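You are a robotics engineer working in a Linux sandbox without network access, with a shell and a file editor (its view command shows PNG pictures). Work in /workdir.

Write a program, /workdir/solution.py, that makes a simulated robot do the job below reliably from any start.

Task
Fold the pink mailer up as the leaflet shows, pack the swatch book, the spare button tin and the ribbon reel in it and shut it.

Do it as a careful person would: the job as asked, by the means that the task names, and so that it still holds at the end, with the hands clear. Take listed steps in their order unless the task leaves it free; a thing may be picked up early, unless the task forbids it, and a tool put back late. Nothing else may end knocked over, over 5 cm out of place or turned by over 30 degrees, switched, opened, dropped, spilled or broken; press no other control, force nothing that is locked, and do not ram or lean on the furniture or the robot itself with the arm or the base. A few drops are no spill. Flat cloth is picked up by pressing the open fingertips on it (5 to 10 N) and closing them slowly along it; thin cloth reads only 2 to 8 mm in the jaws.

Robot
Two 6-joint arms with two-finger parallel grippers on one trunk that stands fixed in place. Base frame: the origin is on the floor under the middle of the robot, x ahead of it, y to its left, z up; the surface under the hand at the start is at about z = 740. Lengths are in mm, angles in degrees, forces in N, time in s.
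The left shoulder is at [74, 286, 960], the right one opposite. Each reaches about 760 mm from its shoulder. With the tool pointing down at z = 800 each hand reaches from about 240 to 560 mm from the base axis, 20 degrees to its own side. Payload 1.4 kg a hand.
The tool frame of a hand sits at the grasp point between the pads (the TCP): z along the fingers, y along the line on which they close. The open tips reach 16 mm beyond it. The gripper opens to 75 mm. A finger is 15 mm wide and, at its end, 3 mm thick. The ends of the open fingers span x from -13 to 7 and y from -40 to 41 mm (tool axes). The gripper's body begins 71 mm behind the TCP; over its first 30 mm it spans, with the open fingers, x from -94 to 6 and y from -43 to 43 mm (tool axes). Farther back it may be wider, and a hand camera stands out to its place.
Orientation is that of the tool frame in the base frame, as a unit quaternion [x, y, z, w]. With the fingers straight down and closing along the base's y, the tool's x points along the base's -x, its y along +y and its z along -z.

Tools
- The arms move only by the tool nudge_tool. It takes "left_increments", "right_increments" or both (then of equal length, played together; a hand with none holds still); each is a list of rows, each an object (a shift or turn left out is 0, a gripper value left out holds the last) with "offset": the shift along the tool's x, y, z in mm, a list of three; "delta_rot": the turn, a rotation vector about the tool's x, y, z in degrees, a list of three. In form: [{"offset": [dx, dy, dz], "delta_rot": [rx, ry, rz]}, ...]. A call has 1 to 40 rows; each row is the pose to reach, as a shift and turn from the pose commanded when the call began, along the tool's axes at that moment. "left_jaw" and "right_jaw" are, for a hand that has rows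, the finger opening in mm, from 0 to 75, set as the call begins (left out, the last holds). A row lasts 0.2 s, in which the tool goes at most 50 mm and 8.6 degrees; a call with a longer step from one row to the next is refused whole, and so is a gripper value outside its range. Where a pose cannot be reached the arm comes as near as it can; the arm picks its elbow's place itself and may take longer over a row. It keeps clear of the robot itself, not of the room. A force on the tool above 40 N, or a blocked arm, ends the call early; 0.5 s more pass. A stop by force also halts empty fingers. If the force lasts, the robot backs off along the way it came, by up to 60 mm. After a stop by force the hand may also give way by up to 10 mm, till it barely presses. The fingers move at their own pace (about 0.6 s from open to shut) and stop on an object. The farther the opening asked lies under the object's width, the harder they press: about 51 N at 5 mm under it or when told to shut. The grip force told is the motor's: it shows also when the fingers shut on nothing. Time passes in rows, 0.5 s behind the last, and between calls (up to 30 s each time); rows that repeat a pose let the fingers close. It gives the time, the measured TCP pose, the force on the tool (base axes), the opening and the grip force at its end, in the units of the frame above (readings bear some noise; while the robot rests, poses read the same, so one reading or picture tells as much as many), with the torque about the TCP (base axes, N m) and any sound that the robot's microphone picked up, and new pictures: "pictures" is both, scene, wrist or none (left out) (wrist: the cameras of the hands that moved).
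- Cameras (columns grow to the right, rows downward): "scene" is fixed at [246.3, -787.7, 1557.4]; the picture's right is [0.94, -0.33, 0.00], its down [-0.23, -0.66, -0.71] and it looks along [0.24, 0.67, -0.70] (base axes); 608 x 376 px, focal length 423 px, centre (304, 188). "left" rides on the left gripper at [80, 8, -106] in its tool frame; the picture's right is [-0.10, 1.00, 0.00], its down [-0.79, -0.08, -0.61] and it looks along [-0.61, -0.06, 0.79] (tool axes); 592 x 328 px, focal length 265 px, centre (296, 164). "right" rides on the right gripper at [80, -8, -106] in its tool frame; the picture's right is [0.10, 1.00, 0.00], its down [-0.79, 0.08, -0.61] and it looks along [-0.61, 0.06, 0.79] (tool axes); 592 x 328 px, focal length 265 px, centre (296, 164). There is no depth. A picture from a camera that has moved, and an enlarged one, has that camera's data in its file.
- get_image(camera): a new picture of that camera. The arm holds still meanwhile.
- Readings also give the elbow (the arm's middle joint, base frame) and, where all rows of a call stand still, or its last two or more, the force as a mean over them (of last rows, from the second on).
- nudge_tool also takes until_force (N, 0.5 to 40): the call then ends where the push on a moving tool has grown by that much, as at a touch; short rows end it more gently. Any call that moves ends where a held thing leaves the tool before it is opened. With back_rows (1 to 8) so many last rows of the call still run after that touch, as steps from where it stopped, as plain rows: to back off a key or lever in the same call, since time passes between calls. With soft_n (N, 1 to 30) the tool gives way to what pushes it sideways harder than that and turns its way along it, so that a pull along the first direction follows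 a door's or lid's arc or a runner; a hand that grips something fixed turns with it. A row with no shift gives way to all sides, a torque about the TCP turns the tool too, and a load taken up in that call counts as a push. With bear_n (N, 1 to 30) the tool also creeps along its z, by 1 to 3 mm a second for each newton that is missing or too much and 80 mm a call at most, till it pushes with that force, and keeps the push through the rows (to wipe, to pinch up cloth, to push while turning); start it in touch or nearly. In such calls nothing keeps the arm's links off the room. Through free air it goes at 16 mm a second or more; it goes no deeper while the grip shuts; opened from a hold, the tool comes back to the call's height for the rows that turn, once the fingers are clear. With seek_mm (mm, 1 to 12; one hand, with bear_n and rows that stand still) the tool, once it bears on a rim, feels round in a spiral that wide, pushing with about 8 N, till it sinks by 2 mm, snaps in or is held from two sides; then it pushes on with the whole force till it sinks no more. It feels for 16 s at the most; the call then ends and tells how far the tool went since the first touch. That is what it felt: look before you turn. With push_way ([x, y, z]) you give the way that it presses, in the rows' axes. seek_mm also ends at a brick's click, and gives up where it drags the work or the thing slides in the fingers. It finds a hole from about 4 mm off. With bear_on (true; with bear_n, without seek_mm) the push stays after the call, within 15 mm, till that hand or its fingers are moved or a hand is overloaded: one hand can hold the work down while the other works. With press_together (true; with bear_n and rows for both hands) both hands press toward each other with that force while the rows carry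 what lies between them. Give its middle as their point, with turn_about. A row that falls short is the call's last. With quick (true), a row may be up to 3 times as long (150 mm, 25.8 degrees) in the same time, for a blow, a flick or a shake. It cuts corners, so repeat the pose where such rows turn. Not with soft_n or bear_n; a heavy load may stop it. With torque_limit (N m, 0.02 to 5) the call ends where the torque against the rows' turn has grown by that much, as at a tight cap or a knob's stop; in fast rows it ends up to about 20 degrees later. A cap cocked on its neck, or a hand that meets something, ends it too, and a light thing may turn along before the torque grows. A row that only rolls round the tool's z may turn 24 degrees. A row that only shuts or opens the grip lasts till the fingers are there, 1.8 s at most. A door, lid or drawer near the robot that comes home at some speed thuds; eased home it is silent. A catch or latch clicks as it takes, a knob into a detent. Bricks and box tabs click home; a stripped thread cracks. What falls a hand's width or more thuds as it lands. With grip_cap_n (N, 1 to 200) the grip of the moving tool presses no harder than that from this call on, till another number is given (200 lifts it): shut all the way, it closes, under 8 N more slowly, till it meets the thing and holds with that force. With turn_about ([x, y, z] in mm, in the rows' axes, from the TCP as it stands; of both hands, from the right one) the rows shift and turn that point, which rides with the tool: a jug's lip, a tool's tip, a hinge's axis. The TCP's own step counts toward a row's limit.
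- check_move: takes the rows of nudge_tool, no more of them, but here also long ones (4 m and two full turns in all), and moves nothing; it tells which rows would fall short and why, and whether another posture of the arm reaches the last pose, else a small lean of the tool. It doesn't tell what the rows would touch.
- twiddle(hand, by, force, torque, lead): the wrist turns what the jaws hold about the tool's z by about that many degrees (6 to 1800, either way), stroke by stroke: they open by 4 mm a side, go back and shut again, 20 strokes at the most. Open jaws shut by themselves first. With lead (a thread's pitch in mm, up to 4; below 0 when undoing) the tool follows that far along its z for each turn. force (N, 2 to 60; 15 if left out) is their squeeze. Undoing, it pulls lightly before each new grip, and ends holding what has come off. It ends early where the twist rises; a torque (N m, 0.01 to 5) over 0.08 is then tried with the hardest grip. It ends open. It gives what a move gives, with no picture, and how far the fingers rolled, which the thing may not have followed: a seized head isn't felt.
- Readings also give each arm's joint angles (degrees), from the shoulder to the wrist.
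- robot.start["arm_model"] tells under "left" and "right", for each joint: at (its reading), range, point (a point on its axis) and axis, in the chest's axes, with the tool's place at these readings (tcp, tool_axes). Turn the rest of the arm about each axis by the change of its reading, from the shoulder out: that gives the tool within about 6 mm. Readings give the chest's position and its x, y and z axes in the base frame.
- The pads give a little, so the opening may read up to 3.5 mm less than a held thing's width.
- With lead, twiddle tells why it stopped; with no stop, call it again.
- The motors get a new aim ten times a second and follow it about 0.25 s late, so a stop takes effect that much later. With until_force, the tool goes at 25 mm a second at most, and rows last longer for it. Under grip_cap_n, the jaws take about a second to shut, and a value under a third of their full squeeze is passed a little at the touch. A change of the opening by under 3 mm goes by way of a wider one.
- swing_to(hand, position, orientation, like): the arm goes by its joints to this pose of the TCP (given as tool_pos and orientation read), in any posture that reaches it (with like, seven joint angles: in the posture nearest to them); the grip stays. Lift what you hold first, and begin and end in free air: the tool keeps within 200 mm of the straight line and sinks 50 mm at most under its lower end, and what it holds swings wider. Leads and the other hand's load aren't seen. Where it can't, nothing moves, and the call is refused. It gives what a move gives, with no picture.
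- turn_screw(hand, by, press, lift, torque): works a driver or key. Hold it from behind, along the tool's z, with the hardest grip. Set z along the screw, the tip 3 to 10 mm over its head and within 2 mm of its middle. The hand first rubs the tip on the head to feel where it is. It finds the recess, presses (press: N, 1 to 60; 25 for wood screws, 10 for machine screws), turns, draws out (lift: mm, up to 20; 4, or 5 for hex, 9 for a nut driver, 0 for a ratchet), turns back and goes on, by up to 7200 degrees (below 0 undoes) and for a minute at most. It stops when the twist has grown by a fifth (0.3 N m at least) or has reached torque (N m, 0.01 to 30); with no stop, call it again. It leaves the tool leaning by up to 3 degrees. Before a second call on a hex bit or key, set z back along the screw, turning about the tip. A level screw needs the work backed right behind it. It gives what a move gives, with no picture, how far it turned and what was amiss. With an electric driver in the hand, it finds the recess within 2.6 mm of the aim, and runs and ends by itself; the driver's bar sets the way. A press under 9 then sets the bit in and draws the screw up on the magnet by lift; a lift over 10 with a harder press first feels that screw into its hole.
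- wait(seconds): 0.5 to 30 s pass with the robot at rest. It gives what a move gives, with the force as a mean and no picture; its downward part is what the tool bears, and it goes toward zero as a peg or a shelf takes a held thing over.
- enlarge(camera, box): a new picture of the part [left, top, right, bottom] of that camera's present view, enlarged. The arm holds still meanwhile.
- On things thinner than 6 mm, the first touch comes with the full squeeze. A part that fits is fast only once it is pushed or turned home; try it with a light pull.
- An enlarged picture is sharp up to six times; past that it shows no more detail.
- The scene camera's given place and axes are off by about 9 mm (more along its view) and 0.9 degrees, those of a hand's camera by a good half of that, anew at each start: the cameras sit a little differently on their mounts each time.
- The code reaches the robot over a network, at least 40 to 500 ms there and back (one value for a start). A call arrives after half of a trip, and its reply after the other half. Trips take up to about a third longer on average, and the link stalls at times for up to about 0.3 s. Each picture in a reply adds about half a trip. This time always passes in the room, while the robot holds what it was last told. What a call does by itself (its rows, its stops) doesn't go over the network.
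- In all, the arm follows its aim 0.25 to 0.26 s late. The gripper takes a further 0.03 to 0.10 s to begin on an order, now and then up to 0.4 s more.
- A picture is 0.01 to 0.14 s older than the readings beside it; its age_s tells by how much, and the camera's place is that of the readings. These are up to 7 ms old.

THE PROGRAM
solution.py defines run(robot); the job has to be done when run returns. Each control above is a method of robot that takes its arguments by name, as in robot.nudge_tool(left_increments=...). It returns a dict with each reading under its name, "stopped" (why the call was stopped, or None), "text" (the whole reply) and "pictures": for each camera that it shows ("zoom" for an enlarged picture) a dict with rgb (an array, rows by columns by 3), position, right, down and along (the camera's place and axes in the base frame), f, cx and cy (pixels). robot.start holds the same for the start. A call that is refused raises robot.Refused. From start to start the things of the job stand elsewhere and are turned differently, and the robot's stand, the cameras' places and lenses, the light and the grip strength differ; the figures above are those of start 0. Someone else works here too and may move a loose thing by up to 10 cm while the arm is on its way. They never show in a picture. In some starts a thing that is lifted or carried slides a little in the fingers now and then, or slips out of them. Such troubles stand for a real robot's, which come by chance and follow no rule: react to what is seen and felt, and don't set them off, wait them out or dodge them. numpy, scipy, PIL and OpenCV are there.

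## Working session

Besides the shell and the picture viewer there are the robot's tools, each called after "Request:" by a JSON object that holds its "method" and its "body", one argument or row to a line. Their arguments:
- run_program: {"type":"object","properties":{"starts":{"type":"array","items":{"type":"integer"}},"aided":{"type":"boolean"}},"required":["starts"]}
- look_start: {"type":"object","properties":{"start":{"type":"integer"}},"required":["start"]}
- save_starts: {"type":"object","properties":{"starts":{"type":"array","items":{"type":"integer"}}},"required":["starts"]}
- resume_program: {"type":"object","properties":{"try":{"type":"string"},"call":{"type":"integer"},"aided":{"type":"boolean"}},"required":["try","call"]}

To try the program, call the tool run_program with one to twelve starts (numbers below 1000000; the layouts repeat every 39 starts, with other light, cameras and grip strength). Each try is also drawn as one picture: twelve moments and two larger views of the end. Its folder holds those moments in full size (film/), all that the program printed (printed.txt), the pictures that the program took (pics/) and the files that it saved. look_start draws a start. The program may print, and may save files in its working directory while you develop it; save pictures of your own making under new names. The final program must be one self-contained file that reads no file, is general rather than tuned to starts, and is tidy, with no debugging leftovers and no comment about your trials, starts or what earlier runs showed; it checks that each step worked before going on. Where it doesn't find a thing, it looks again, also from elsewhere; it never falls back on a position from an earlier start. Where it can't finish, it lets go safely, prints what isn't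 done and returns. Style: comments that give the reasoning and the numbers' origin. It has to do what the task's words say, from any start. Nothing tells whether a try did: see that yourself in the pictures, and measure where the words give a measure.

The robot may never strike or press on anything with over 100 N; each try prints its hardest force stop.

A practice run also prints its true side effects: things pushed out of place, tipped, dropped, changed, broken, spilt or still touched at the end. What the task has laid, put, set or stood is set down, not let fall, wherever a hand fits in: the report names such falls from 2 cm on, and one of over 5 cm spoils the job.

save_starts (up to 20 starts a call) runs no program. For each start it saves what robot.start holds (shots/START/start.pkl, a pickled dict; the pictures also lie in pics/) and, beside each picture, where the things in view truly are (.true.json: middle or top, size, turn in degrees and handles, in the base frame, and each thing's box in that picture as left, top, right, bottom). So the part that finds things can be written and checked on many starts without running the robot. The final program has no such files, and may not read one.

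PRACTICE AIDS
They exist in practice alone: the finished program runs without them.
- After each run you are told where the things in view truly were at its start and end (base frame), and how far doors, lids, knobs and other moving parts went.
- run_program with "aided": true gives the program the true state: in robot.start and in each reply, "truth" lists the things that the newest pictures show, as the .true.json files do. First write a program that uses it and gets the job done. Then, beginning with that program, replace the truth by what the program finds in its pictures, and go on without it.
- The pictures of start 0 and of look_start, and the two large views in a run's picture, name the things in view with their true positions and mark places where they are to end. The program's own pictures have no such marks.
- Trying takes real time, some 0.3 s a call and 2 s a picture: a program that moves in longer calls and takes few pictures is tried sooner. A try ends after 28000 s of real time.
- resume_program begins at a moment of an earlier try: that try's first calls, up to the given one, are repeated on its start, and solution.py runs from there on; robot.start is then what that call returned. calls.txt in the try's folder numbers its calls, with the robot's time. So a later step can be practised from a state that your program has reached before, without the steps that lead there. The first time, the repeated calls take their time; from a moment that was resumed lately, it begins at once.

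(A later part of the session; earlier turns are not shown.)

View /workdir/dev/a.png

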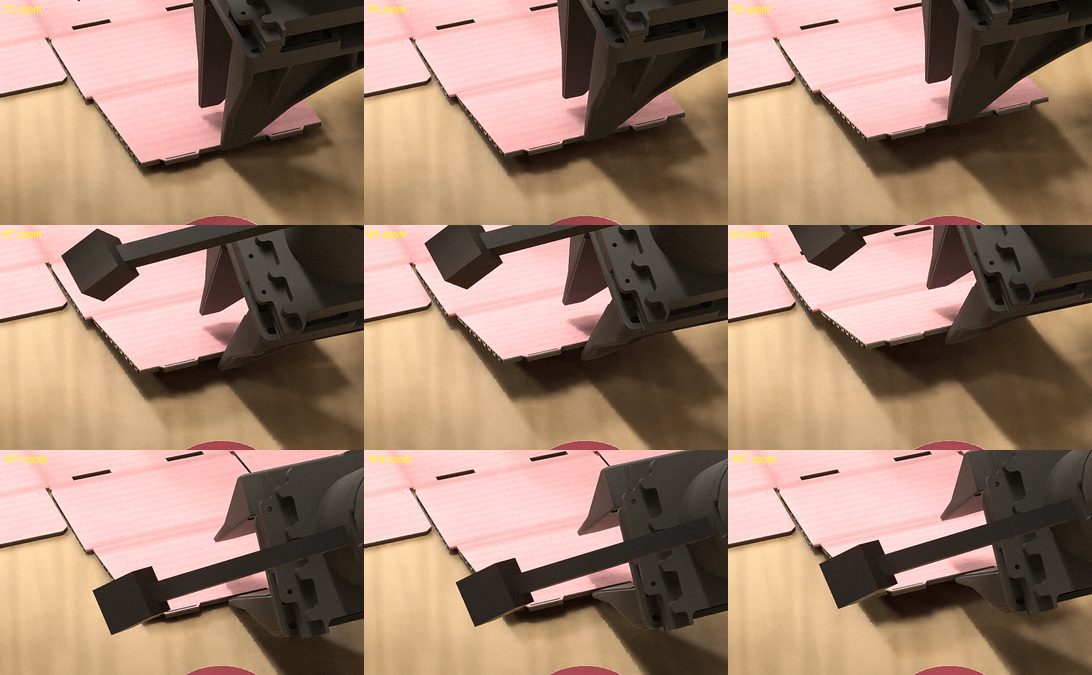

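```bash
cd /workdir; ls; ls dev src runs; cat solution.py
```

```text
dev
pics
runs
shots
solution.py
src
start0
dev:
__pycache__
a.png
build.py
cal1.pkl
cal1.py
cal2.py
core.py
err.py
exp.py
expcal.py
fric.py
geom.py
gn.py
harness.py
lib0.py
model0.py
mont.py
rect.png
rect.py
rp.sh
sheet.py
sheet0.png
sheet18.png
sheet27.png
sheet36.png
sheet9.png
show.py
tipfit.py
tips.py
tmpl.py
truebox.py

runs:
003_start4
004_start33
005_start6
006_start6
007_start1
007_start20
008_start6
009_start15
010_start15
011_start15
012_start15

src:
a_geom.py
b_arm.py
c_motion.py
d_blank.py
import sys
sys.path.insert(0,'/workdir/dev')
from exp import *
def run(robot):
    B=begin(robot,(9,'cal'))
    try: go(B)
    finally: B.robot.save()
def go(B):
    L,R=B.left,B.right;W=B.W
    B.grip(L,0);B.grip(R,30)
    B.swing(L,W((-75,30,80),-70,(-25,5)))
    B.move(L,W((-75,30,5),-70,(-25,5)));B.move(L,W((-75,30,-12),-70,(-25,5)),step=8)
    lean=22
    P=lambda r,z:W((45,-56.5-r,z),90,(0,-lean),(0,15))
    def tipfor(th):
        # outer finger tip (r,z) for wall angle th
        d=90-lean
        if th<d: return 73*cosd(th)+1.4*sind(th)-12*cosd(d),73*sind(th)-1.4*cosd(th)-12*sind(d)
        return 61*cosd(th)+1.4*sind(th),61*sind(th)-1.4*cosd(th)
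    B.swing(R,P(82,100))
    B.move(R,P(82,20));B.move(R,P(82,-3),step=6)
    B.move(R,P(56,-3),step=3);B.move(R,P(56,14),step=2)
    B.see((0,-60,30),150)
    B.move(R,*[P(*tipfor(t)) for t in(25,35,45)],step=4);B.see((0,-60,30),150)
    cur=45
    for top in(45,70,90,110,125,140):
        B.tag=f'to{top}'
        B.move(R,*[P(*tipfor(t)) for t in np.arange(cur,top+1,5)],step=6);B.see((0,-60,30),150)
        cur=max(15,top-75)
        B.move(R,*[P(*tipfor(t)) for t in np.arange(top,cur-1,-5)],step=6);B.see((0,-60,30),150)
        if top==110: B.call('wait',seconds=20);B.see((0,-60,30),150)
```

```bash
cd /workdir; cat src/a_geom.py src/b_arm.py src/c_motion.py src/d_blank.py
```

```text
import math

import cv2
import numpy as np
from scipy.spatial.transform import Rotation

# ---------------------------------------------------------------- geometry helpers

EX, EY, EZ = np.eye(3)


def rot(vector):
    """Rotation matrix of a rotation vector in degrees."""
    return cv2.Rodrigues(np.radians(np.asarray(vector, float)))[0]


def rotvec(matrix):
    return np.degrees(Rotation.from_matrix(matrix[:3, :3]).as_rotvec())


def pose(matrix=None, origin=(0, 0, 0)):
    out = np.eye(4)
    if matrix is not None:
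        out[:3, :3] = matrix
    out[:3, 3] = origin
    return out


def inverse(frame):
    return pose(frame[:3, :3].T, -frame[:3, :3].T @ frame[:3, 3])


def apply(frame, points):
    return np.asarray(points, float) @ frame[:3, :3].T + frame[:3, 3]


def shifted(frame, shift):
    return pose(frame[:3, :3], frame[:3, 3] + shift)


def turn_about(point, vector):
    matrix = rot(vector)
    return pose(matrix, point - matrix @ point)


def unit(vector):
    vector = np.asarray(vector, float)
    return vector / np.linalg.norm(vector, axis=-1, keepdims=True)


def wrap(angle):
    return (angle + 180) % 360 - 180


def sind(angle):
    return math.sin(math.radians(angle))


def cosd(angle):
    return math.cos(math.radians(angle))


def between(first, second, share):
    step = rotvec(first[:3, :3].T @ second[:3, :3])
    return pose(first[:3, :3] @ rot(share * step), first[:3, 3] + share * (second[:3, 3] - first[:3, 3]))


def distance(first, second):
    """How far two poses lie apart: (mm, degrees)."""
    return (np.linalg.norm(first[:3, 3] - second[:3, 3]),
            np.linalg.norm(rotvec(first[:3, :3].T @ second[:3, :3])))


class Trouble(Exception):
    """A step did not work and cannot be mended."""


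# ---------------------------------------------------------------- arm model

# Link lengths and joint ranges are those of robot.start["arm_model"].
SIDES = {"left": 1, "right": -1}
JOINT_RANGE = np.array([[-148, 173], [-88, 118], [22, 175], [-88, 88], [2, 178], [-118, 118.]])
UPPER_ARM, FOREARM, FOREARM_RISE, WRIST, HAND, HAND_OFFSET = 264, 245, 60, 74, 166.3, 44
TOOL_AT_ZERO = np.array([[0, 0, 1.], [0, 1, 0], [-1, 0, 0]])
DOWN = np.diag([-1., 1, -1])
TIP = 16                                    # the fingertips reach this far beyond the TCP
# Degrees by which friction keeps each joint behind its aim, and the joints' stiffness in N mm a degree.
FRICTION_LAG = np.array([0.25, 0.6, 0.55, 0.35, 0.42, 0.42])
STIFFNESS = np.radians([80e3, 80e3, 80e3, 10e3, 10e3, 10e3])
# One sigma of what is unknown of an arm: joint zeros (deg), camera mount (deg, mm), sag (deg a N m),
# play under gravity (deg), link lengths (mm), stand (deg, mm), play behind the last motion (deg).
ARM_SIGMA = np.r_[0.7, 0.8, 1.2, 4, 2, 4, [0.5] * 3, [3.5] * 3, 0.07, 0.2, 0.5, 0.8, 0.06, 0.1, 0.15, 0.15,
                  [2] * 3, 0.4, 0.6, 0.2, 12, 6, 3, [0.06] * 6]
PLAY = np.array([0.15, 0.05, 0.02, 0.05, 0.1, 0.1])


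def chain(side, q, stretch=(0, 0, 0)):
    """Tool pose, and a point on and the direction of each joint's axis."""
    foot = np.array([60, 300. * side, 960])
    turned = rot([0, 0, -side * q[0]])
    shoulder = foot + 20 * turned[:, 0]
    across = turned[:, 1]
    elbow = shoulder + turned @ rot([0, q[1], 0]) @ [0, 0, UPPER_ARM + stretch[0]]
    wrist = elbow + turned @ rot([0, q[1] + q[2] - 90, 0]) @ [FOREARM + stretch[1], 0, FOREARM_RISE]
    pitched = turned @ rot([0, q[1] + q[2] + q[3] - 90, 0])
    knuckle = wrist + (WRIST + stretch[2]) * pitched[:, 0]
    hand = pitched @ rot([0, 0, side * (q[4] - 90)]) @ rot([-side * q[5], 0, 0])
    tool = pose(hand @ TOOL_AT_ZERO, knuckle + hand @ [HAND, 0, -HAND_OFFSET])
    return (tool, np.array([foot, shoulder, elbow, wrist, knuckle, knuckle]),
            np.array([-side * EZ, across, across, across, side * pitched[:, 2], -side * hand[:, 0]]))


def joints_for(side, tool):
    """Joint angles for a tool pose (elbow up), and the room left to the nearest limit (below 0: out of reach)."""
    knuckle = tool[:3, 3] - HAND * tool[:3, 2] - HAND_OFFSET * tool[:3, 0] - [60, 300 * side, 960]
    azimuth = math.atan2(knuckle[1], knuckle[0])
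    hand = rot([0, 0, -math.degrees(azimuth)]) @ tool[:3, :3] @ TOOL_AT_ZERO.T
    yaw = math.asin(max(-1, min(1, hand[1, 0])))
    pitch = (math.atan2(-hand[2, 0], hand[0, 0]) + math.pi / 2) % (2 * math.pi) - math.pi / 2
    roll = math.atan2(-hand[1, 2], hand[1, 1])
    out = math.hypot(knuckle[0], knuckle[1]) - 20 - WRIST * math.cos(pitch)
    up = knuckle[2] + WRIST * math.sin(pitch)
    reach, lower = math.hypot(out, up), math.hypot(FOREARM, FOREARM_RISE)
    bend = math.acos(max(-1, min(1, (reach ** 2 - UPPER_ARM ** 2 - lower ** 2) / (2 * UPPER_ARM * lower))))
    shoulder = math.atan2(out, up) - math.atan2(lower * math.sin(bend), UPPER_ARM + lower * math.cos(bend))
    elbow = bend + math.atan2(FOREARM_RISE, FOREARM)
    q = np.degrees([-side * azimuth, shoulder, elbow, pitch - shoulder - elbow + math.pi / 2,
                    math.pi / 2 + side * yaw, -side * roll])
    room = min((q - JOINT_RANGE[:, 0]).min(), (JOINT_RANGE[:, 1] - q).min())
    return q, room - max(0, reach - UPPER_ARM - lower)


def gravity_torque(side, q):
    """Rough torque of the links' weight on each joint in N m; only its course with the posture matters."""
    tool, at, axes = chain(side, q)
    centres = np.array([(at[1] + at[2]) / 2, (at[2] + at[3]) / 2, (at[3] + at[4]) / 2,
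                        at[4] + 20 * tool[:3, 2], at[4] + 80 * tool[:3, 2]])
    weights = 9.81e-3 * np.array([1.5, 1.0, 0.45, 0.4, 0.7])
    levers = np.array([weights[j - 1:] @ (centres[j - 1:] - at[j]) for j in range(1, 5)])
    return axes[1:5, 1] * levers[:, 0] - axes[1:5, 0] * levers[:, 1]


def true_pose(side, q, errors, way=0, load=None):
    """Where the tool really is at the motor angles q, if the arm has these errors (see ARM_SIGMA)."""
    load = gravity_torque(side, q) if load is None else load
    real = q + errors[:6] + (errors[29:35] - PLAY) * way
    real[1:5] += errors[12:16] * load + errors[16:20] * np.tanh(load / 0.15)
    stand = shifted(turn_about(np.array([60, 300. * side, 960]), errors[23:26]), errors[26:29])
    return stand @ chain(side, real, errors[20:23])[0]


def camera_mount(side, errors):
    """The hand camera (x right, y down, z along) in the tool frame: the stated mount plus its error."""
    along = unit([-0.609, -0.060 * side, 0.791])
    right = unit([-0.098 * side, 0.995, 0])
    stated = pose(np.c_[right, np.cross(along, right), along], [79.6, 7.8 * side, -106])
    return stated @ pose(rot(errors[6:9]), errors[9:12])


def hand_pose(tip, yaw=0, lean=(0, 0), finger=(0, 0)):
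    """Tool pose that has the point `finger` (tool x, y) of the fingers' end at `tip`.

    At yaw 0 the camera is on the -x side; lean is the way (x, y) and the angle by which the wrist leans over.
    """
    axes = rot([-lean[1], lean[0], 0]) @ rot([0, 0, yaw]) @ DOWN
    return pose(axes, np.asarray(tip, float) - axes @ [finger[0], finger[1], TIP])


class Arm:
    """One arm: what it was told, what it reads, and the errors that turn readings into true poses."""

    def __init__(self, name, reading):
        self.name, self.side = name, SIDES[name]
        self.errors = np.zeros(len(ARM_SIGMA))
        self.read(reading)
        self.aim = self.q.copy()            # the joint angles of the commanded pose
        self.goal = self.q.copy()           # the same without the lead that makes up for friction
        self.way = np.zeros(6)              # the way each joint went last
        self.jaw = self.opening

    def read(self, reading):
        stated = pose(Rotation.from_quat(reading[self.name + "_orientation"]).as_matrix(),
                      reading[self.name + "_tool_pos"])
        self.q = joints_for(self.side, stated)[0]
        self.opening = reading[self.name + "_opening"]

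    def pose_at(self, q):
        return true_pose(self.side, q, self.errors)

    @property
    def pose(self):
        return true_pose(self.side, self.q, self.errors, self.way)

    @property
    def tip(self):
        return apply(self.pose, [0, 0, TIP])

    @property
    def target(self):
        return self.pose_at(self.goal)

    def solve(self, tool):
        """Motor angles that truly bring the tool to this pose, and their room."""
        stated = tool
        for _ in range(3):
            stated = stated @ inverse(self.pose_at(joints_for(self.side, stated)[0])) @ tool
        return joints_for(self.side, stated)

    def force(self):
        """The force with which the fingertips push, from how far the joints stand off their aim."""
        tool, at, axes = chain(self.side, self.q)
        levers = np.radians(np.cross(axes, apply(tool, [0, 0, TIP]) - at))
        scale = np.radians(1) * STIFFNESS
        return np.linalg.lstsq(levers / (scale * FRICTION_LAG)[:, None], (self.goal - self.q) / FRICTION_LAG,
                               rcond=None)[0]


# ---------------------------------------------------------------- moving

class Robot:
    """Both arms, moved along paths of true poses."""

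    def __init__(self, robot):
        self.robot = robot
        self.arms = {name: Arm(name, robot.start) for name in SIDES}
        self.left, self.right = self.arms["left"], self.arms["right"]
        self.sounds = []

    def call(self, tool, **arguments):
        reply = getattr(self.robot, tool)(**arguments)
        if "left_tool_pos" in reply:
            for arm in self.arms.values():
                arm.read(reply)
        self.sounds += [str(value) for key, value in reply.items() if "sound" in key or "hear" in key]
        return reply

    def line(self, arm, poses, step=25, turn=6):
        """Joint angles for rows along straight lines through these poses."""
        rows, last = [], arm.target
        for goal in poses:
            far, angle = distance(last, goal)
            count = max(1, math.ceil(max(far / step, angle / turn) - 1e-3))
            for k in range(count):
                q, room = arm.solve(between(last, goal, (k + 1) / count))
                if room < 1:
                    raise Trouble(f"the {arm.name} hand cannot reach {np.round(goal[:3, 3])}")
                rows.append(q)
            last = goal
        return rows

    def play(self, rows, jaws=None, rest=0, **options):
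        """Send rows of joint angles, {arm: rows}; each joint is led by its friction lag."""
        jaws = jaws or {}
        rows = {**{arm: [arm.goal] for arm in jaws}, **rows}
        count = max(map(len, rows.values())) + rest
        for first in range(0, count, 40):
            arguments = dict(options)
            for arm, path in rows.items():
                back, steps = inverse(chain(arm.side, arm.aim)[0]), []
                for k in range(first, min(count, first + 40)):
                    q = path[min(k, len(path) - 1)]
                    arm.way = np.clip(arm.way + (q - arm.goal) / 0.15, -1, 1)
                    arm.goal, arm.aim = q, q + FRICTION_LAG * arm.way
                    step = back @ chain(arm.side, arm.aim)[0]
                    steps.append({"offset": step[:3, 3].tolist(), "delta_rot": rotvec(step).tolist()})
                arguments[arm.name + "_increments"] = steps
                if arm in jaws:
                    arm.jaw = arguments[arm.name + "_jaw"] = float(jaws[arm])
            reply = self.call("nudge_tool", **arguments)
            if reply["stopped"] or any("hand" in key and "camera" not in key for key in reply):
                for arm in rows:
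                    arm.aim, arm.goal, arm.way = arm.q.copy(), arm.q.copy(), np.zeros(6)
                raise Trouble("a move ended early: " + str(reply["stopped"] or [k for k in reply if "hand" in k]))

    def move(self, arm, *poses, step=25, turn=6, jaw=None, rest=0, **options):
        self.play({arm: self.line(arm, poses, step, turn)}, None if jaw is None else {arm: jaw}, rest, **options)

    def grip(self, arm, jaw, **options):
        self.play({}, {arm: jaw}, rest=3, **options)

    def swing(self, arm, goal, **options):
        q = arm.solve(goal)[0]
        far = distance(arm.target, goal)
        count = int(max(np.abs(q - arm.goal).max() / 4.5, far[0] / 30, far[1] / 6)) + 1
        self.play({arm: [arm.goal + (q - arm.goal) * (k + 1) / count for k in range(count)]}, **options)


# ---------------------------------------------------------------- the mailer

# The mailer's frame: origin in the middle of the floor's card, x to the right wall, y to the lid, z up.
# All measures are those of the die-cut blank, in mm.
TABLE = 740
CARD = 2.8
HALF_X, HALF_Y, HEIGHT = 93.2, 56.5, 73


class Panel:
    def __init__(self, parent, pivot, axis, outline):
        self.parent = parent
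        self.pivot, self.axis = np.array([*pivot, 0.]), np.array([*axis, 0.])
        self.outline = np.array(outline, float)     # counter-clockwise, as it lies in the flat blank


def make_panels():
    def mirrored(half):
        return half + [(-x, y) for x, y in half[::-1]]

    panels = {
        "floor": Panel(None, (0, 0), (0, 0), mirrored([(93.2, -56.5), (93.2, 56.5)])),
        "front": Panel("floor", (0, -56.5), (-1, 0),
                       mirrored([(0.1, -118.3), (7.8, -121.5), (11, -129.3), (90.7, -129.3), (90.7, -56.5)])),
        "back": Panel("floor", (0, 56.5), (1, 0), mirrored([(90.6, 56.5), (90.6, 129.6)])),
        "lid": Panel("back", (0, 129.6), (1, 0), mirrored([(83, 129.6), (83, 239.2)])),
        "tuck": Panel("lid", (0, 239.2), (1, 0), mirrored(
            [(77.7, 239.2), (77.7, 283.5), (76, 291.8), (71.3, 299), (64.2, 303.9), (55.8, 305.6)])),
    }
    ear = [(90, 59.8), (138.9, 59.8), (142.9, 63.8), (142.9, 111.5), (117.5, 125.7), (90, 127.4)]
    for end, sign in (("R", 1), ("L", -1)):
        for name, parent, outline in (
                ("back ear", "back", ear),
                ("front ear", "front", [(x, -y) for x, y in ear[::-1]]),
                ("outer", "floor", [(93.2, -56.3), (98.2, -57.9), (166.4, -57.9), (166.4, 57.9), (98.2, 57.9),
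                                    (93.2, 56.3)]),
                ("top", "outer " + end, [(166.4, -53.9), (173.2, -53.9), (173.2, 53.9), (166.4, 53.9)]),
                ("inner", "top " + end, [(173.2, -53.9), (245, -50.6), (245, 50.6), (173.2, 53.9)]),
                ("wing", "lid", [(82, 132.2), (92.3, 133.6), (103.4, 137.6), (115.9, 145.4), (132.5, 161.1),
                                 (146.4, 178.5), (146.4, 210), (82, 232.8)])):
            panels[f"{name} {end}"] = Panel(parent, (sign * outline[0][0], 0), (0, -sign),
                                            [(sign * x, y) for x, y in outline][::sign])
    return panels


PANELS = make_panels()
HINGES = [name for name in PANELS if name != "floor"]


def panel_frames(angles):
    """For each panel the map from its place in the flat blank to its place when folded by these angles."""
    frames = {"floor": np.eye(4)}
    for name in HINGES:
        panel = PANELS[name]
        frames[name] = frames[panel.parent] @ turn_about(panel.pivot, panel.axis * angles.get(name, 0))
    return frames


def box_pose(x, y, yaw):
    return pose(rot([0, 0, yaw]), [x, y, TABLE + CARD / 2])
```

```bash
cd /workdir; cat dev/exp.py dev/harness.py dev/expcal.py dev/model0.py dev/gn.py dev/truebox.py dev/show.py dev/build.py
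```

```text
from core import *
import core,harness,pickle,os
from harness import say
class DB(Robot):
    """dev robot: logs every move"""
    def play(s,rows,jaws=None,rest=0,**o):
        try: Robot.play(s,rows,jaws,rest,**o)
        finally:
            r=s.robot.log[s.robot.n]
            for a in set(rows)|set(jaws or {}):
                Mi=inverse(s.M) if hasattr(s,'M') else np.eye(4)
                say(f"[{s.robot.n}] {getattr(s,"tag","")} {a.name[0]} tip{apply(Mi,a.tip)} off{Mi[:3,:3]@(a.tip-apply(a.target,[0,0,TIP]))} F{Mi[:3,:3]@a.force()} Fr{Mi[:3,:3]@np.array(r[a.name+'_wrist_force'])} o{a.opening}",r['stopped'] or '',*s.sounds);s.sounds.clear()
    def W(s,tip,yaw=0,lean=(0,0),finger=(0,0)):
        """hand pose in the mailer frame (yaw 0: camera to the front)"""
        return s.M@hand_pose(tip,yaw+90,lean,finger)
    def see(s,p=(0,0,30),w=230,*cams):
        c=s.scene;d=apply(s.M,p)-c['position'];z=d@c['along']
        u=c['cx']+c['f']*(d@c['right'])/z;v=c['cy']+c['f']*(d@c['down'])/z;k=w*c['f']/z
        s.call('enlarge',camera='scene',box=[int(x) for x in(max(0,u-k),max(0,v-k*.62),min(608,u+k),min(376,v+k*.62))]);n0=s.robot.n
        for cam in cams: s.call('get_image',camera=cam)
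        T=s.robot.truth
        m=T['']
        say(f'   SEE {n0}: box',m['centre'],m['yaw'],m['tilt'],{k.replace('right ','R').replace('left ','L').replace(' wall',''):round(v['now']) for k,v in T.items() if 'now' in v and v['n']>=n0 and abs(v['now'])>.6})
    def ckpt(s,name):
        r=s.robot;s.robot=None;pickle.dump((r.n,s,r.truth),open(f'ck_{name}.pkl','wb'));s.robot=r;say('CKPT',name,r.n);print('CKPT',name,r.n)
def begin(robot,ck=None):
    if ck is None:
        B=DB(harness.Proxy(robot));B.scene={k:v for k,v in robot.start['pictures']['scene'].items() if k!='rgb'};return B
    import glob
    n,B,tr=pickle.load(open(sorted(glob.glob(f'/workdir/runs/{ck[0]:03d}_*/ck_{ck[1]}.pkl'))[-1],'rb'));B.robot=harness.Proxy(robot,n);B.robot.truth=tr;B.left=B.arms['left'];B.right=B.arms['right'];return B
"""dev harness: logging + checkpoints"""
import pickle,os,sys,glob,time
import numpy as np
from PIL import Image
np.set_printoptions(precision=1,suppress=True,linewidth=220)
def say(*a):
    with open('log.txt','a') as f: print(*a,file=f)
class Proxy:
    def __init__(s,robot,n=0):
        s._r=robot;s.start=robot.start;s.Refused=robot.Refused;s.n=n;s.log={n:robot.start};s.truth={};s._take(robot.start);s.hook=None
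    def _take(s,r):
        for x in r.get('truth') or []: s.truth[x['name'].replace('pink mailer','').strip()]=dict(x,n=s.n)
    def __getattr__(s,name):
        if name.startswith('_'): raise AttributeError(name)
        def f(**k):
            r=getattr(s._r,name)(**k);s.n+=1;s.log[s.n]=dict(r,tool=name);s._take(r)
            return r
        return f
    def save(s): pickle.dump(s.log,open('log.pkl','wb'))
from core import *
import core
from harness import say
import model0
def find_tip(c,u0):
    lum=c['rgb'].astype('f4').mean(-1);x,y=int(u0[0]),int(u0[1])
    p=cv2.resize(lum[y-22:y+26,x-22:x+22],None,fx=6,fy=6,interpolation=cv2.INTER_CUBIC)
    if np.percentile(p[:36],5)<85: return None
    thr=(np.median(p[:60])+np.percentile(p,4))/2
    n,lab=cv2.connectedComponents((p<thr).astype('u1'));k=np.bincount(lab[-1][lab[-1]>0],minlength=2).argmax()
    if k==0: return None
    m=lab==k;top=np.argmax(m.any(1));xs=np.nonzero(m[top+9])[0]
    if top<10 or len(xs)>60: return None
    return np.array([x-22+(xs.mean()+.5)/6,y-22+(top)/6])
from gn import gn
TIPS=np.array([[5.4,-38.8,15.6],[5.4,38.8,15.6]])
def pj(C,P): p=apply(inverse(C),P);return p[...,:2]/p[...,2:]*264.8+[296,164]
def calibrate(B,M,n=14):
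    rng=np.random.default_rng(1)
    park={h:hand_pose([330,430*SIDES[h],935],30*SIDES[h]) for h in SIDES}
    for h,a in B.arms.items(): B.swing(a,park[h])
    o,_=model0.outline();P=apply(M,np.c_[o,0*o[:,0]])
    for h,a in B.arms.items():
        X=camera_mount(a.side,a.errors);D=[];tips=[]
        while len(D)<n:
            ax=rng.normal(size=2);ax*=rng.uniform(0,45)/np.linalg.norm(ax)
            T=hand_pose([rng.uniform(240,520),rng.uniform(-100,250)*a.side,rng.uniform(810,920)],rng.uniform(-60,130)*-a.side,ax)
            q,mm=a.solve(T)
            if mm<10: continue
            path=[chain(a.side,a.goal+(q-a.goal)*t)[0] for t in np.linspace(0,1,12)]
            if min(p[2,3] for p in path)<815 or min((p@X)[0,3] for p in path)<190 or min(p[0,3] for p in path)<220: continue
            u=pj(T@X,P);vis=(u[:,0]>0)&(u[:,0]<592)&(u[:,1]>0)&(u[:,1]<np.where(abs(u[:,0]-296)<80,280,170))
            if vis.sum()<190: continue
            B.swing(a,T,rest=2);c=B.call('get_image',camera=h)['pictures'][h]
            C,k,e=model0.fitflat(c,M);Pp,tg,m=model0.fitflat.obs
            say('cal',h,k,e,a.goal-a.q)
            D.append((a.q.copy(),a.way.copy(),Pp[::2],tg[::2]+.5,m[::2],gravity_torque(a.side,a.q),e))
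            U=[find_tip(c,u) for u in pj(X,TIPS)]
            if all(u is not None for u in U): tips.append(U)
        tp=np.median(tips,0);say(tp,np.std(tips,0),len(tips))
        def res(x):
            X=camera_mount(a.side,x)
            return np.concatenate([((pj(true_pose(a.side,q,x,w,g)@X,Pp)-tg)*m).sum(1)*.5 for q,w,Pp,tg,m,g,e in D if e<.45]+[np.tile((pj(X,TIPS)-tp).ravel(),10)])
        x,r,sd=gn(res,np.zeros(35),ARM_SIGMA);say(h,'rms',2*1.48*np.median(abs(r)),x)
        B.swing(a,park[h]);a.errors=x
import numpy as np,cv2
from lib0 import *
TH=2.8
def sym(h): return h+[(-x,y) for x,y in h[::-1]]
def build():
    P={}
    def add(n,par,piv,ax,poly): P[n]=dict(par=par,piv=np.array([*piv,0.]),ax=np.array([*ax,0.]),poly=np.array(poly,float))
    add('floor',None,(0,0),(0,0),sym([(93.2,-56.5),(93.2,56.5)]))
    add('front',"floor",(0,-56.5),(-1,0),sym([(0.01,-118.3),(7.8,-121.5),(11,-129.3),(90.7,-129.3),(90.7,-56.5)]))
    add('back','floor',(0,56.5),(1,0),sym([(90.6,56.5),(90.6,129.6)]))
    add('lid','back',(0,129.6),(1,0),sym([(83,129.6),(83,239.2)]))
    add('tuck','lid',(0,239.2),(1,0),sym([(77.7,239.2),(77.7,283.5),(76,291.8),(71.3,299),(64.2,303.9),(55.8,305.6)]))
    for n,s in(('R',1),('L',-1)):
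        def side(name,par,x,poly): add(name+n,par,(s*x,0),(0,-s),[(s*a,b) for a,b in poly][::s])
        ear=[(90,59.8),(138.9,59.8),(142.9,63.8),(142.9,111.5),(117.5,125.7),(90,127.4)]
        side('bear','back',90,ear);side('fear','front',90,[(a,-b) for a,b in ear][::-1])
        side('outer','floor',93.2,[(93.2,-56.3),(98.2,-57.9),(166.4,-57.9),(166.4,57.9),(98.2,57.9),(93.2,56.3)])
        side('top','outer'+n,166.4,[(166.4,-53.9),(173.2,-53.9),(173.2,53.9),(166.4,53.9)])
        side('inner','top'+n,173.2,[(173.2,-53.9),(245,-50.6),(245,50.6),(173.2,53.9)])
        side('wing','lid',82,[(82,132.2),(92.3,133.6),(103.4,137.6),(115.9,145.4),(132.5,161.1),(146.4,178.5),(146.4,210),(82,232.8)])
    return P
PAN=build()
def frames(ang):
    F={}
    for n,p in PAN.items():
        if p['par'] is None: F[n]=np.eye(4);continue
        R=rv(p['ax']*ang.get(n,0));F[n]=F[p['par']]@pose(R,p['piv']-R@p['piv'])
    return F
def inside(poly,q):
    a=poly[:,None,:];b=np.roll(poly,-1,0)[:,None,:]
    c=((a[...,1]>q[:,1])!=(b[...,1]>q[:,1]))&(q[:,0]<(b[...,0]-a[...,0])*(q[:,1]-a[...,1])/(b[...,1]-a[...,1]+1e-12)+a[...,0])
    return c.sum(0)%2==1
def outline(step=5):
    pts=[];nor=[]
    for n,p in PAN.items():
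        for a,b in zip(p['poly'],np.roll(p['poly'],-1,0)):
            l=np.linalg.norm(b-a);k=int(l/step)
            if k<1: continue
            t=(b-a)/l
            for i in range(k): pts.append(a+(b-a)*(i+.5)/k);nor.append([t[1],-t[0]])
    pts=np.array(pts);nor=np.array(nor);ok=np.ones(len(pts),bool)
    for p in PAN.values(): ok&=~inside(p['poly'],pts+nor*6)&~inside(p['poly'],pts+nor*1)
    return pts[ok],nor[ok]
def camT(c): return pose(np.c_[c['right'],c['down'],c['along']],c['position'])
def proj(c,C,P):
    d=(P-C[:3,3])@C[:3,:3];return d[...,:2]/np.maximum(d[...,2:],1)*c['f']+[c['cx']-.5,c['cy']-.5]
def pinkness(rgb):
    f=rgb.astype('f4');return (f[...,0]+f[...,2]-2*f[...,1])/(f.sum(-1)+30)
def samp(im,uv): return cv2.remap(im,uv[...,0].astype('f4'),uv[...,1].astype('f4'),cv2.INTER_LINEAR,borderMode=cv2.BORDER_REPLICATE)
def fitflat(c,M):
    """camera pose from the flat blank at M"""
    from scipy.optimize import least_squares
    o,n=outline();P=np.c_[o,np.full(len(o),TH/2)]@M[:3,:3].T+M[:3,3];N=np.c_[n,0*n[:,0]]@M[:3,:3].T
    C0=camT(c);k=pinkness(c['rgb']);lum=c['rgb'].astype('f4').mean(-1)
    hi=np.percentile(k,93);tab=np.median(k[k<hi*.4]);H,W=k.shape
    x=np.zeros(6);CC=lambda x:pose(rv(x[:3])@C0[:3,:3],C0[:3,3]+x[3:])
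    for rad in(30,20,12,8,5,3,3):
        u=proj(c,CC(x),P);t=proj(c,CC(x),P+np.cross([0,0,1],N))-u;m=np.c_[t[:,1],-t[:,0]];m/=np.linalg.norm(m,axis=1)[:,None]
        m*=np.sign(((proj(c,CC(x),P+N)-u)*m).sum(1))[:,None]
        s=np.arange(-rad-3,rad+3.1,.5);uv=u[:,None]+m[:,None]*s[None,:,None]
        v=samp(k,uv);l=samp(lum,uv)
        g=(v[:,:-4]-v[:,4:]);g[:,:4]=0;g[:,-4:]=0;j=g.argmax(1);r=np.arange(len(j))
        gm,gp=g[r,np.maximum(j-1,0)],g[r,np.minimum(j+1,g.shape[1]-1)];d=s[j+2]+.5*np.clip(.5*(gp-gm)/(2*g[r,j]-gm-gp+1e-9),-.5,.5)
        ok=(g[r,j]>.35*(hi-tab))&(l[r,np.minimum(j+9,len(s)-1)]>.5*l[r,np.maximum(j-2,0)])&(u[:,0]>3)&(u[:,0]<W-3)&(u[:,1]>3)&(u[:,1]<H-3)
        tg=u+m*d[:,None]
        f=lambda x:np.r_[((proj(c,CC(x),P[ok])-tg[ok])*m[ok]).sum(1),x[:3]/4,x[3:]/15]
        rr=least_squares(f,x,loss='cauchy',f_scale=max(.5,rad/6));x=rr.x
    good=np.abs(rr.fun[:-6])<1;fitflat.obs=(P[ok][good],tg[ok][good],m[ok][good])
    return CC(x),ok.sum(),np.median(np.abs(rr.fun))
import numpy as np
def gn(res,x,sig,nprior=0,it=8,scale=1.):
    for k in range(it):
        r=res(x);J=np.array([(res(x+e*sig*1e-3)-r)*1e3 for e in np.eye(len(x))]).T
        w=1/(1+(r/(scale*max(1,8/2**k)))**2)
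        H=J.T@(J*w[:,None])+np.eye(len(x));x=x-sig*np.linalg.solve(H,J.T@(w*r)+x/sig)
    return x,res(x),np.sqrt(np.diag(np.linalg.inv(H)))*sig

import json,numpy as np
LOC={'':(0,0),'right outer wall':(130.0,0),'left outer wall':(-130,0),'right wall top':(169.9,0),'left wall top':(-169.9,0),'right inner wall':(209.05,0),'left inner wall':(-209.05,0),'front wall':(0,-92.9),'back wall':(0,93),'right front ear':(115.2,-91.6),'left front ear':(-115.2,-91.6),'right back ear':(115.2,91.6),'left back ear':(-115.2,91.6),'left lid wing':(-109.1,184),'right lid wing':(109.1,184),'lid':(0,184.5)}
def true_box(s):
    T={}
    for c in ['scene','left','right']:
        for t in json.load(open(f'/workdir/shots/{s}/pics/000_{c}.true.json'))['things']: T[t['name'].replace('pink mailer','').strip()]=t
    a=np.array([complex(*LOC[k]) for k in LOC if k in T]);b=np.array([complex(*T[k]['centre'][:2]) for k in LOC if k in T])
    r=np.vdot(a-a.mean(),b-b.mean());r/=abs(r);c=b.mean()-r*a.mean()
    return c.real,c.imag,np.degrees(np.angle(r))
# show.py run idx:cam ... -> dev/a.png
import sys,pickle,glob
from PIL import Image,ImageDraw
def grid(ims,names,out,cols=3,scale=1):
    w=int(max(i.width for i in ims)*scale);h=int(max(i.height for i in ims)*scale)
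    W=Image.new('RGB',(w*min(cols,len(ims)),h*((len(ims)+cols-1)//cols)))
    for i,(im,f) in enumerate(zip(ims,names)):
        im=im.resize((int(im.width*scale),int(im.height*scale)),Image.LANCZOS)
        ImageDraw.Draw(im).text((3,3),f,fill=(255,255,0))
        W.paste(im,(w*(i%cols),h*(i//cols)))
    W.save(out)
def rundir(r): return sorted(glob.glob(f'/workdir/runs/{int(r):03d}_*'))[-1] if r!='l' else sorted(glob.glob('/workdir/runs/*'),key=lambda f:int(f.split('/')[-1].split('_')[0]))[-1]
if __name__=='__main__':
    a=sys.argv[1:];cols=3;sc=1
    while a[0].startswith('-'):
        if a[0]=='-c': cols=int(a[1])
        if a[0]=='-s': sc=float(a[1])
        a=a[2:]
    L=pickle.load(open(rundir(a[0])+'/log.pkl','rb'))
    ims=[];names=[]
    L=L if isinstance(L,dict) else dict(enumerate(L))
    sel=a[1:] or [str(i) for i in list(L)[1:]]
    for x in sel:
        i,_,c=x.partition(':')
        rng=range(int(i.split('-')[0]),int(i.split('-')[-1])+1)
        for i in rng:
          if i in L:
            for k,p in (L[i].get('pictures') or {}).items():
                if k.startswith(c): ims.append(Image.fromarray(p['rgb']));names.append(f'{i} {k}')
    grid(ims,names,'/workdir/dev/a.png',cols,sc); print(names)
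import glob
open('/workdir/dev/core.py','w').write(''.join(open(f).read() for f in sorted(glob.glob('/workdir/src/*.py'))))
```

```bash
cd /workdir; cat runs/012_start15/log.txt; python3 -c "
import pickle
L=pickle.load(open('runs/012_start15/log.pkl','rb'))
print(L[67]['text'][:1500])
"; ls start0/pics; cat dev/rp.sh
```

```text
[61]  l tip[-398.3   52.2  193.7] off[ 0.6 -1.8 -1.7] F[-0.1  0.1  1.2] Fr[-0.4  0.8  0. ] o0.0 
[62]  r tip[ 434.9 -121.3  193.8] off[0.2 0.3 1.5] F[-0.2  0.2 -1. ] Fr[-0.9 -0.  -0.1] o30.1 
[63]  l tip[-77.1  30.4  78.9] off[-2.1  0.4 -1.1] F[-0.3 -0.2  0.4] Fr[-0.3  0.1  1.2] o0.0 
[64]  l tip[-76.5  30.9   5.6] off[-1.5  0.9  0.6] F[ 0.1 -0.1 -0.1] Fr[-1.1 -1.6  2. ] o0.0 
[65]  l tip[-76.5  30.5   3.8] off[-1.5  0.5 15.8] F[ 3.8  0.9 -8.5] Fr[-3.8 -1.7 13.5] o0.0 
[66]  r tip[  45.2 -123.9  105.8] off[0.2 0.7 0.1] F[-0.   0.1 -0.1] Fr[-0.6 -0.2  0.1] o30.1 
[67]  r tip[  44.6 -124.5   74.6] off[0. 0. 0.] F[0. 0. 0.] Fr[-0.2  0.2  1.2] o30.1 
time_s: 179.4
left_tool_pos: [372.2, 97.9, 763.7]
left_orientation: [0.472, 0.846, -0.206, 0.141]
left_wrist_force: [-1.6, 3.6, 13.1]
left_wrist_torque: [0.05, 0.08, 0.01]
left_opening: 0.0
left_grasp_force: 41.6
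left_joint angles: [25.2, 33.7, 0.0, 115.8, 15.0, 65.4, -29.6]
left_elbow: [210.0, 229.1, 1179.9]
right_tool_pos: [239.9, -50.7, 828.4]
right_orientation: [0.774, -0.61, 0.107, -0.136]
right_wrist_force: [0.2, 0.2, 1.2]
right_wrist_torque: [0.0, 0.02, 0.01]
right_opening: 30.1
right_grasp_force: 0.1
right_joint angles: [67.7, 15.3, 0.0, 127.2, 25.6, 106.0, -37.5]
right_elbow: [94.1, -217.1, 1214.9]
right hand out of reach, approached as far as the arm can: row 2 (row 2: the arm would meet the robot's body; short by 8.0 mm and 0.0 degrees)
right joints allow a turn about the tool's z of: [160.0, 0.0]
chest position: [-0.2, 0.0, 959.9]
chest axes: [[1.0, 0.0, 0.0002], [0.0, 1.0, 0.0], [-0.0002, 0.0, 1.0]]
000_left.json
000_left.png
000_right.json
000_right.png
000_scene.json
000_scene.png
#!/bin/bash
ls -d /workdir/runs/* | sort | tail -${1:-1}
```

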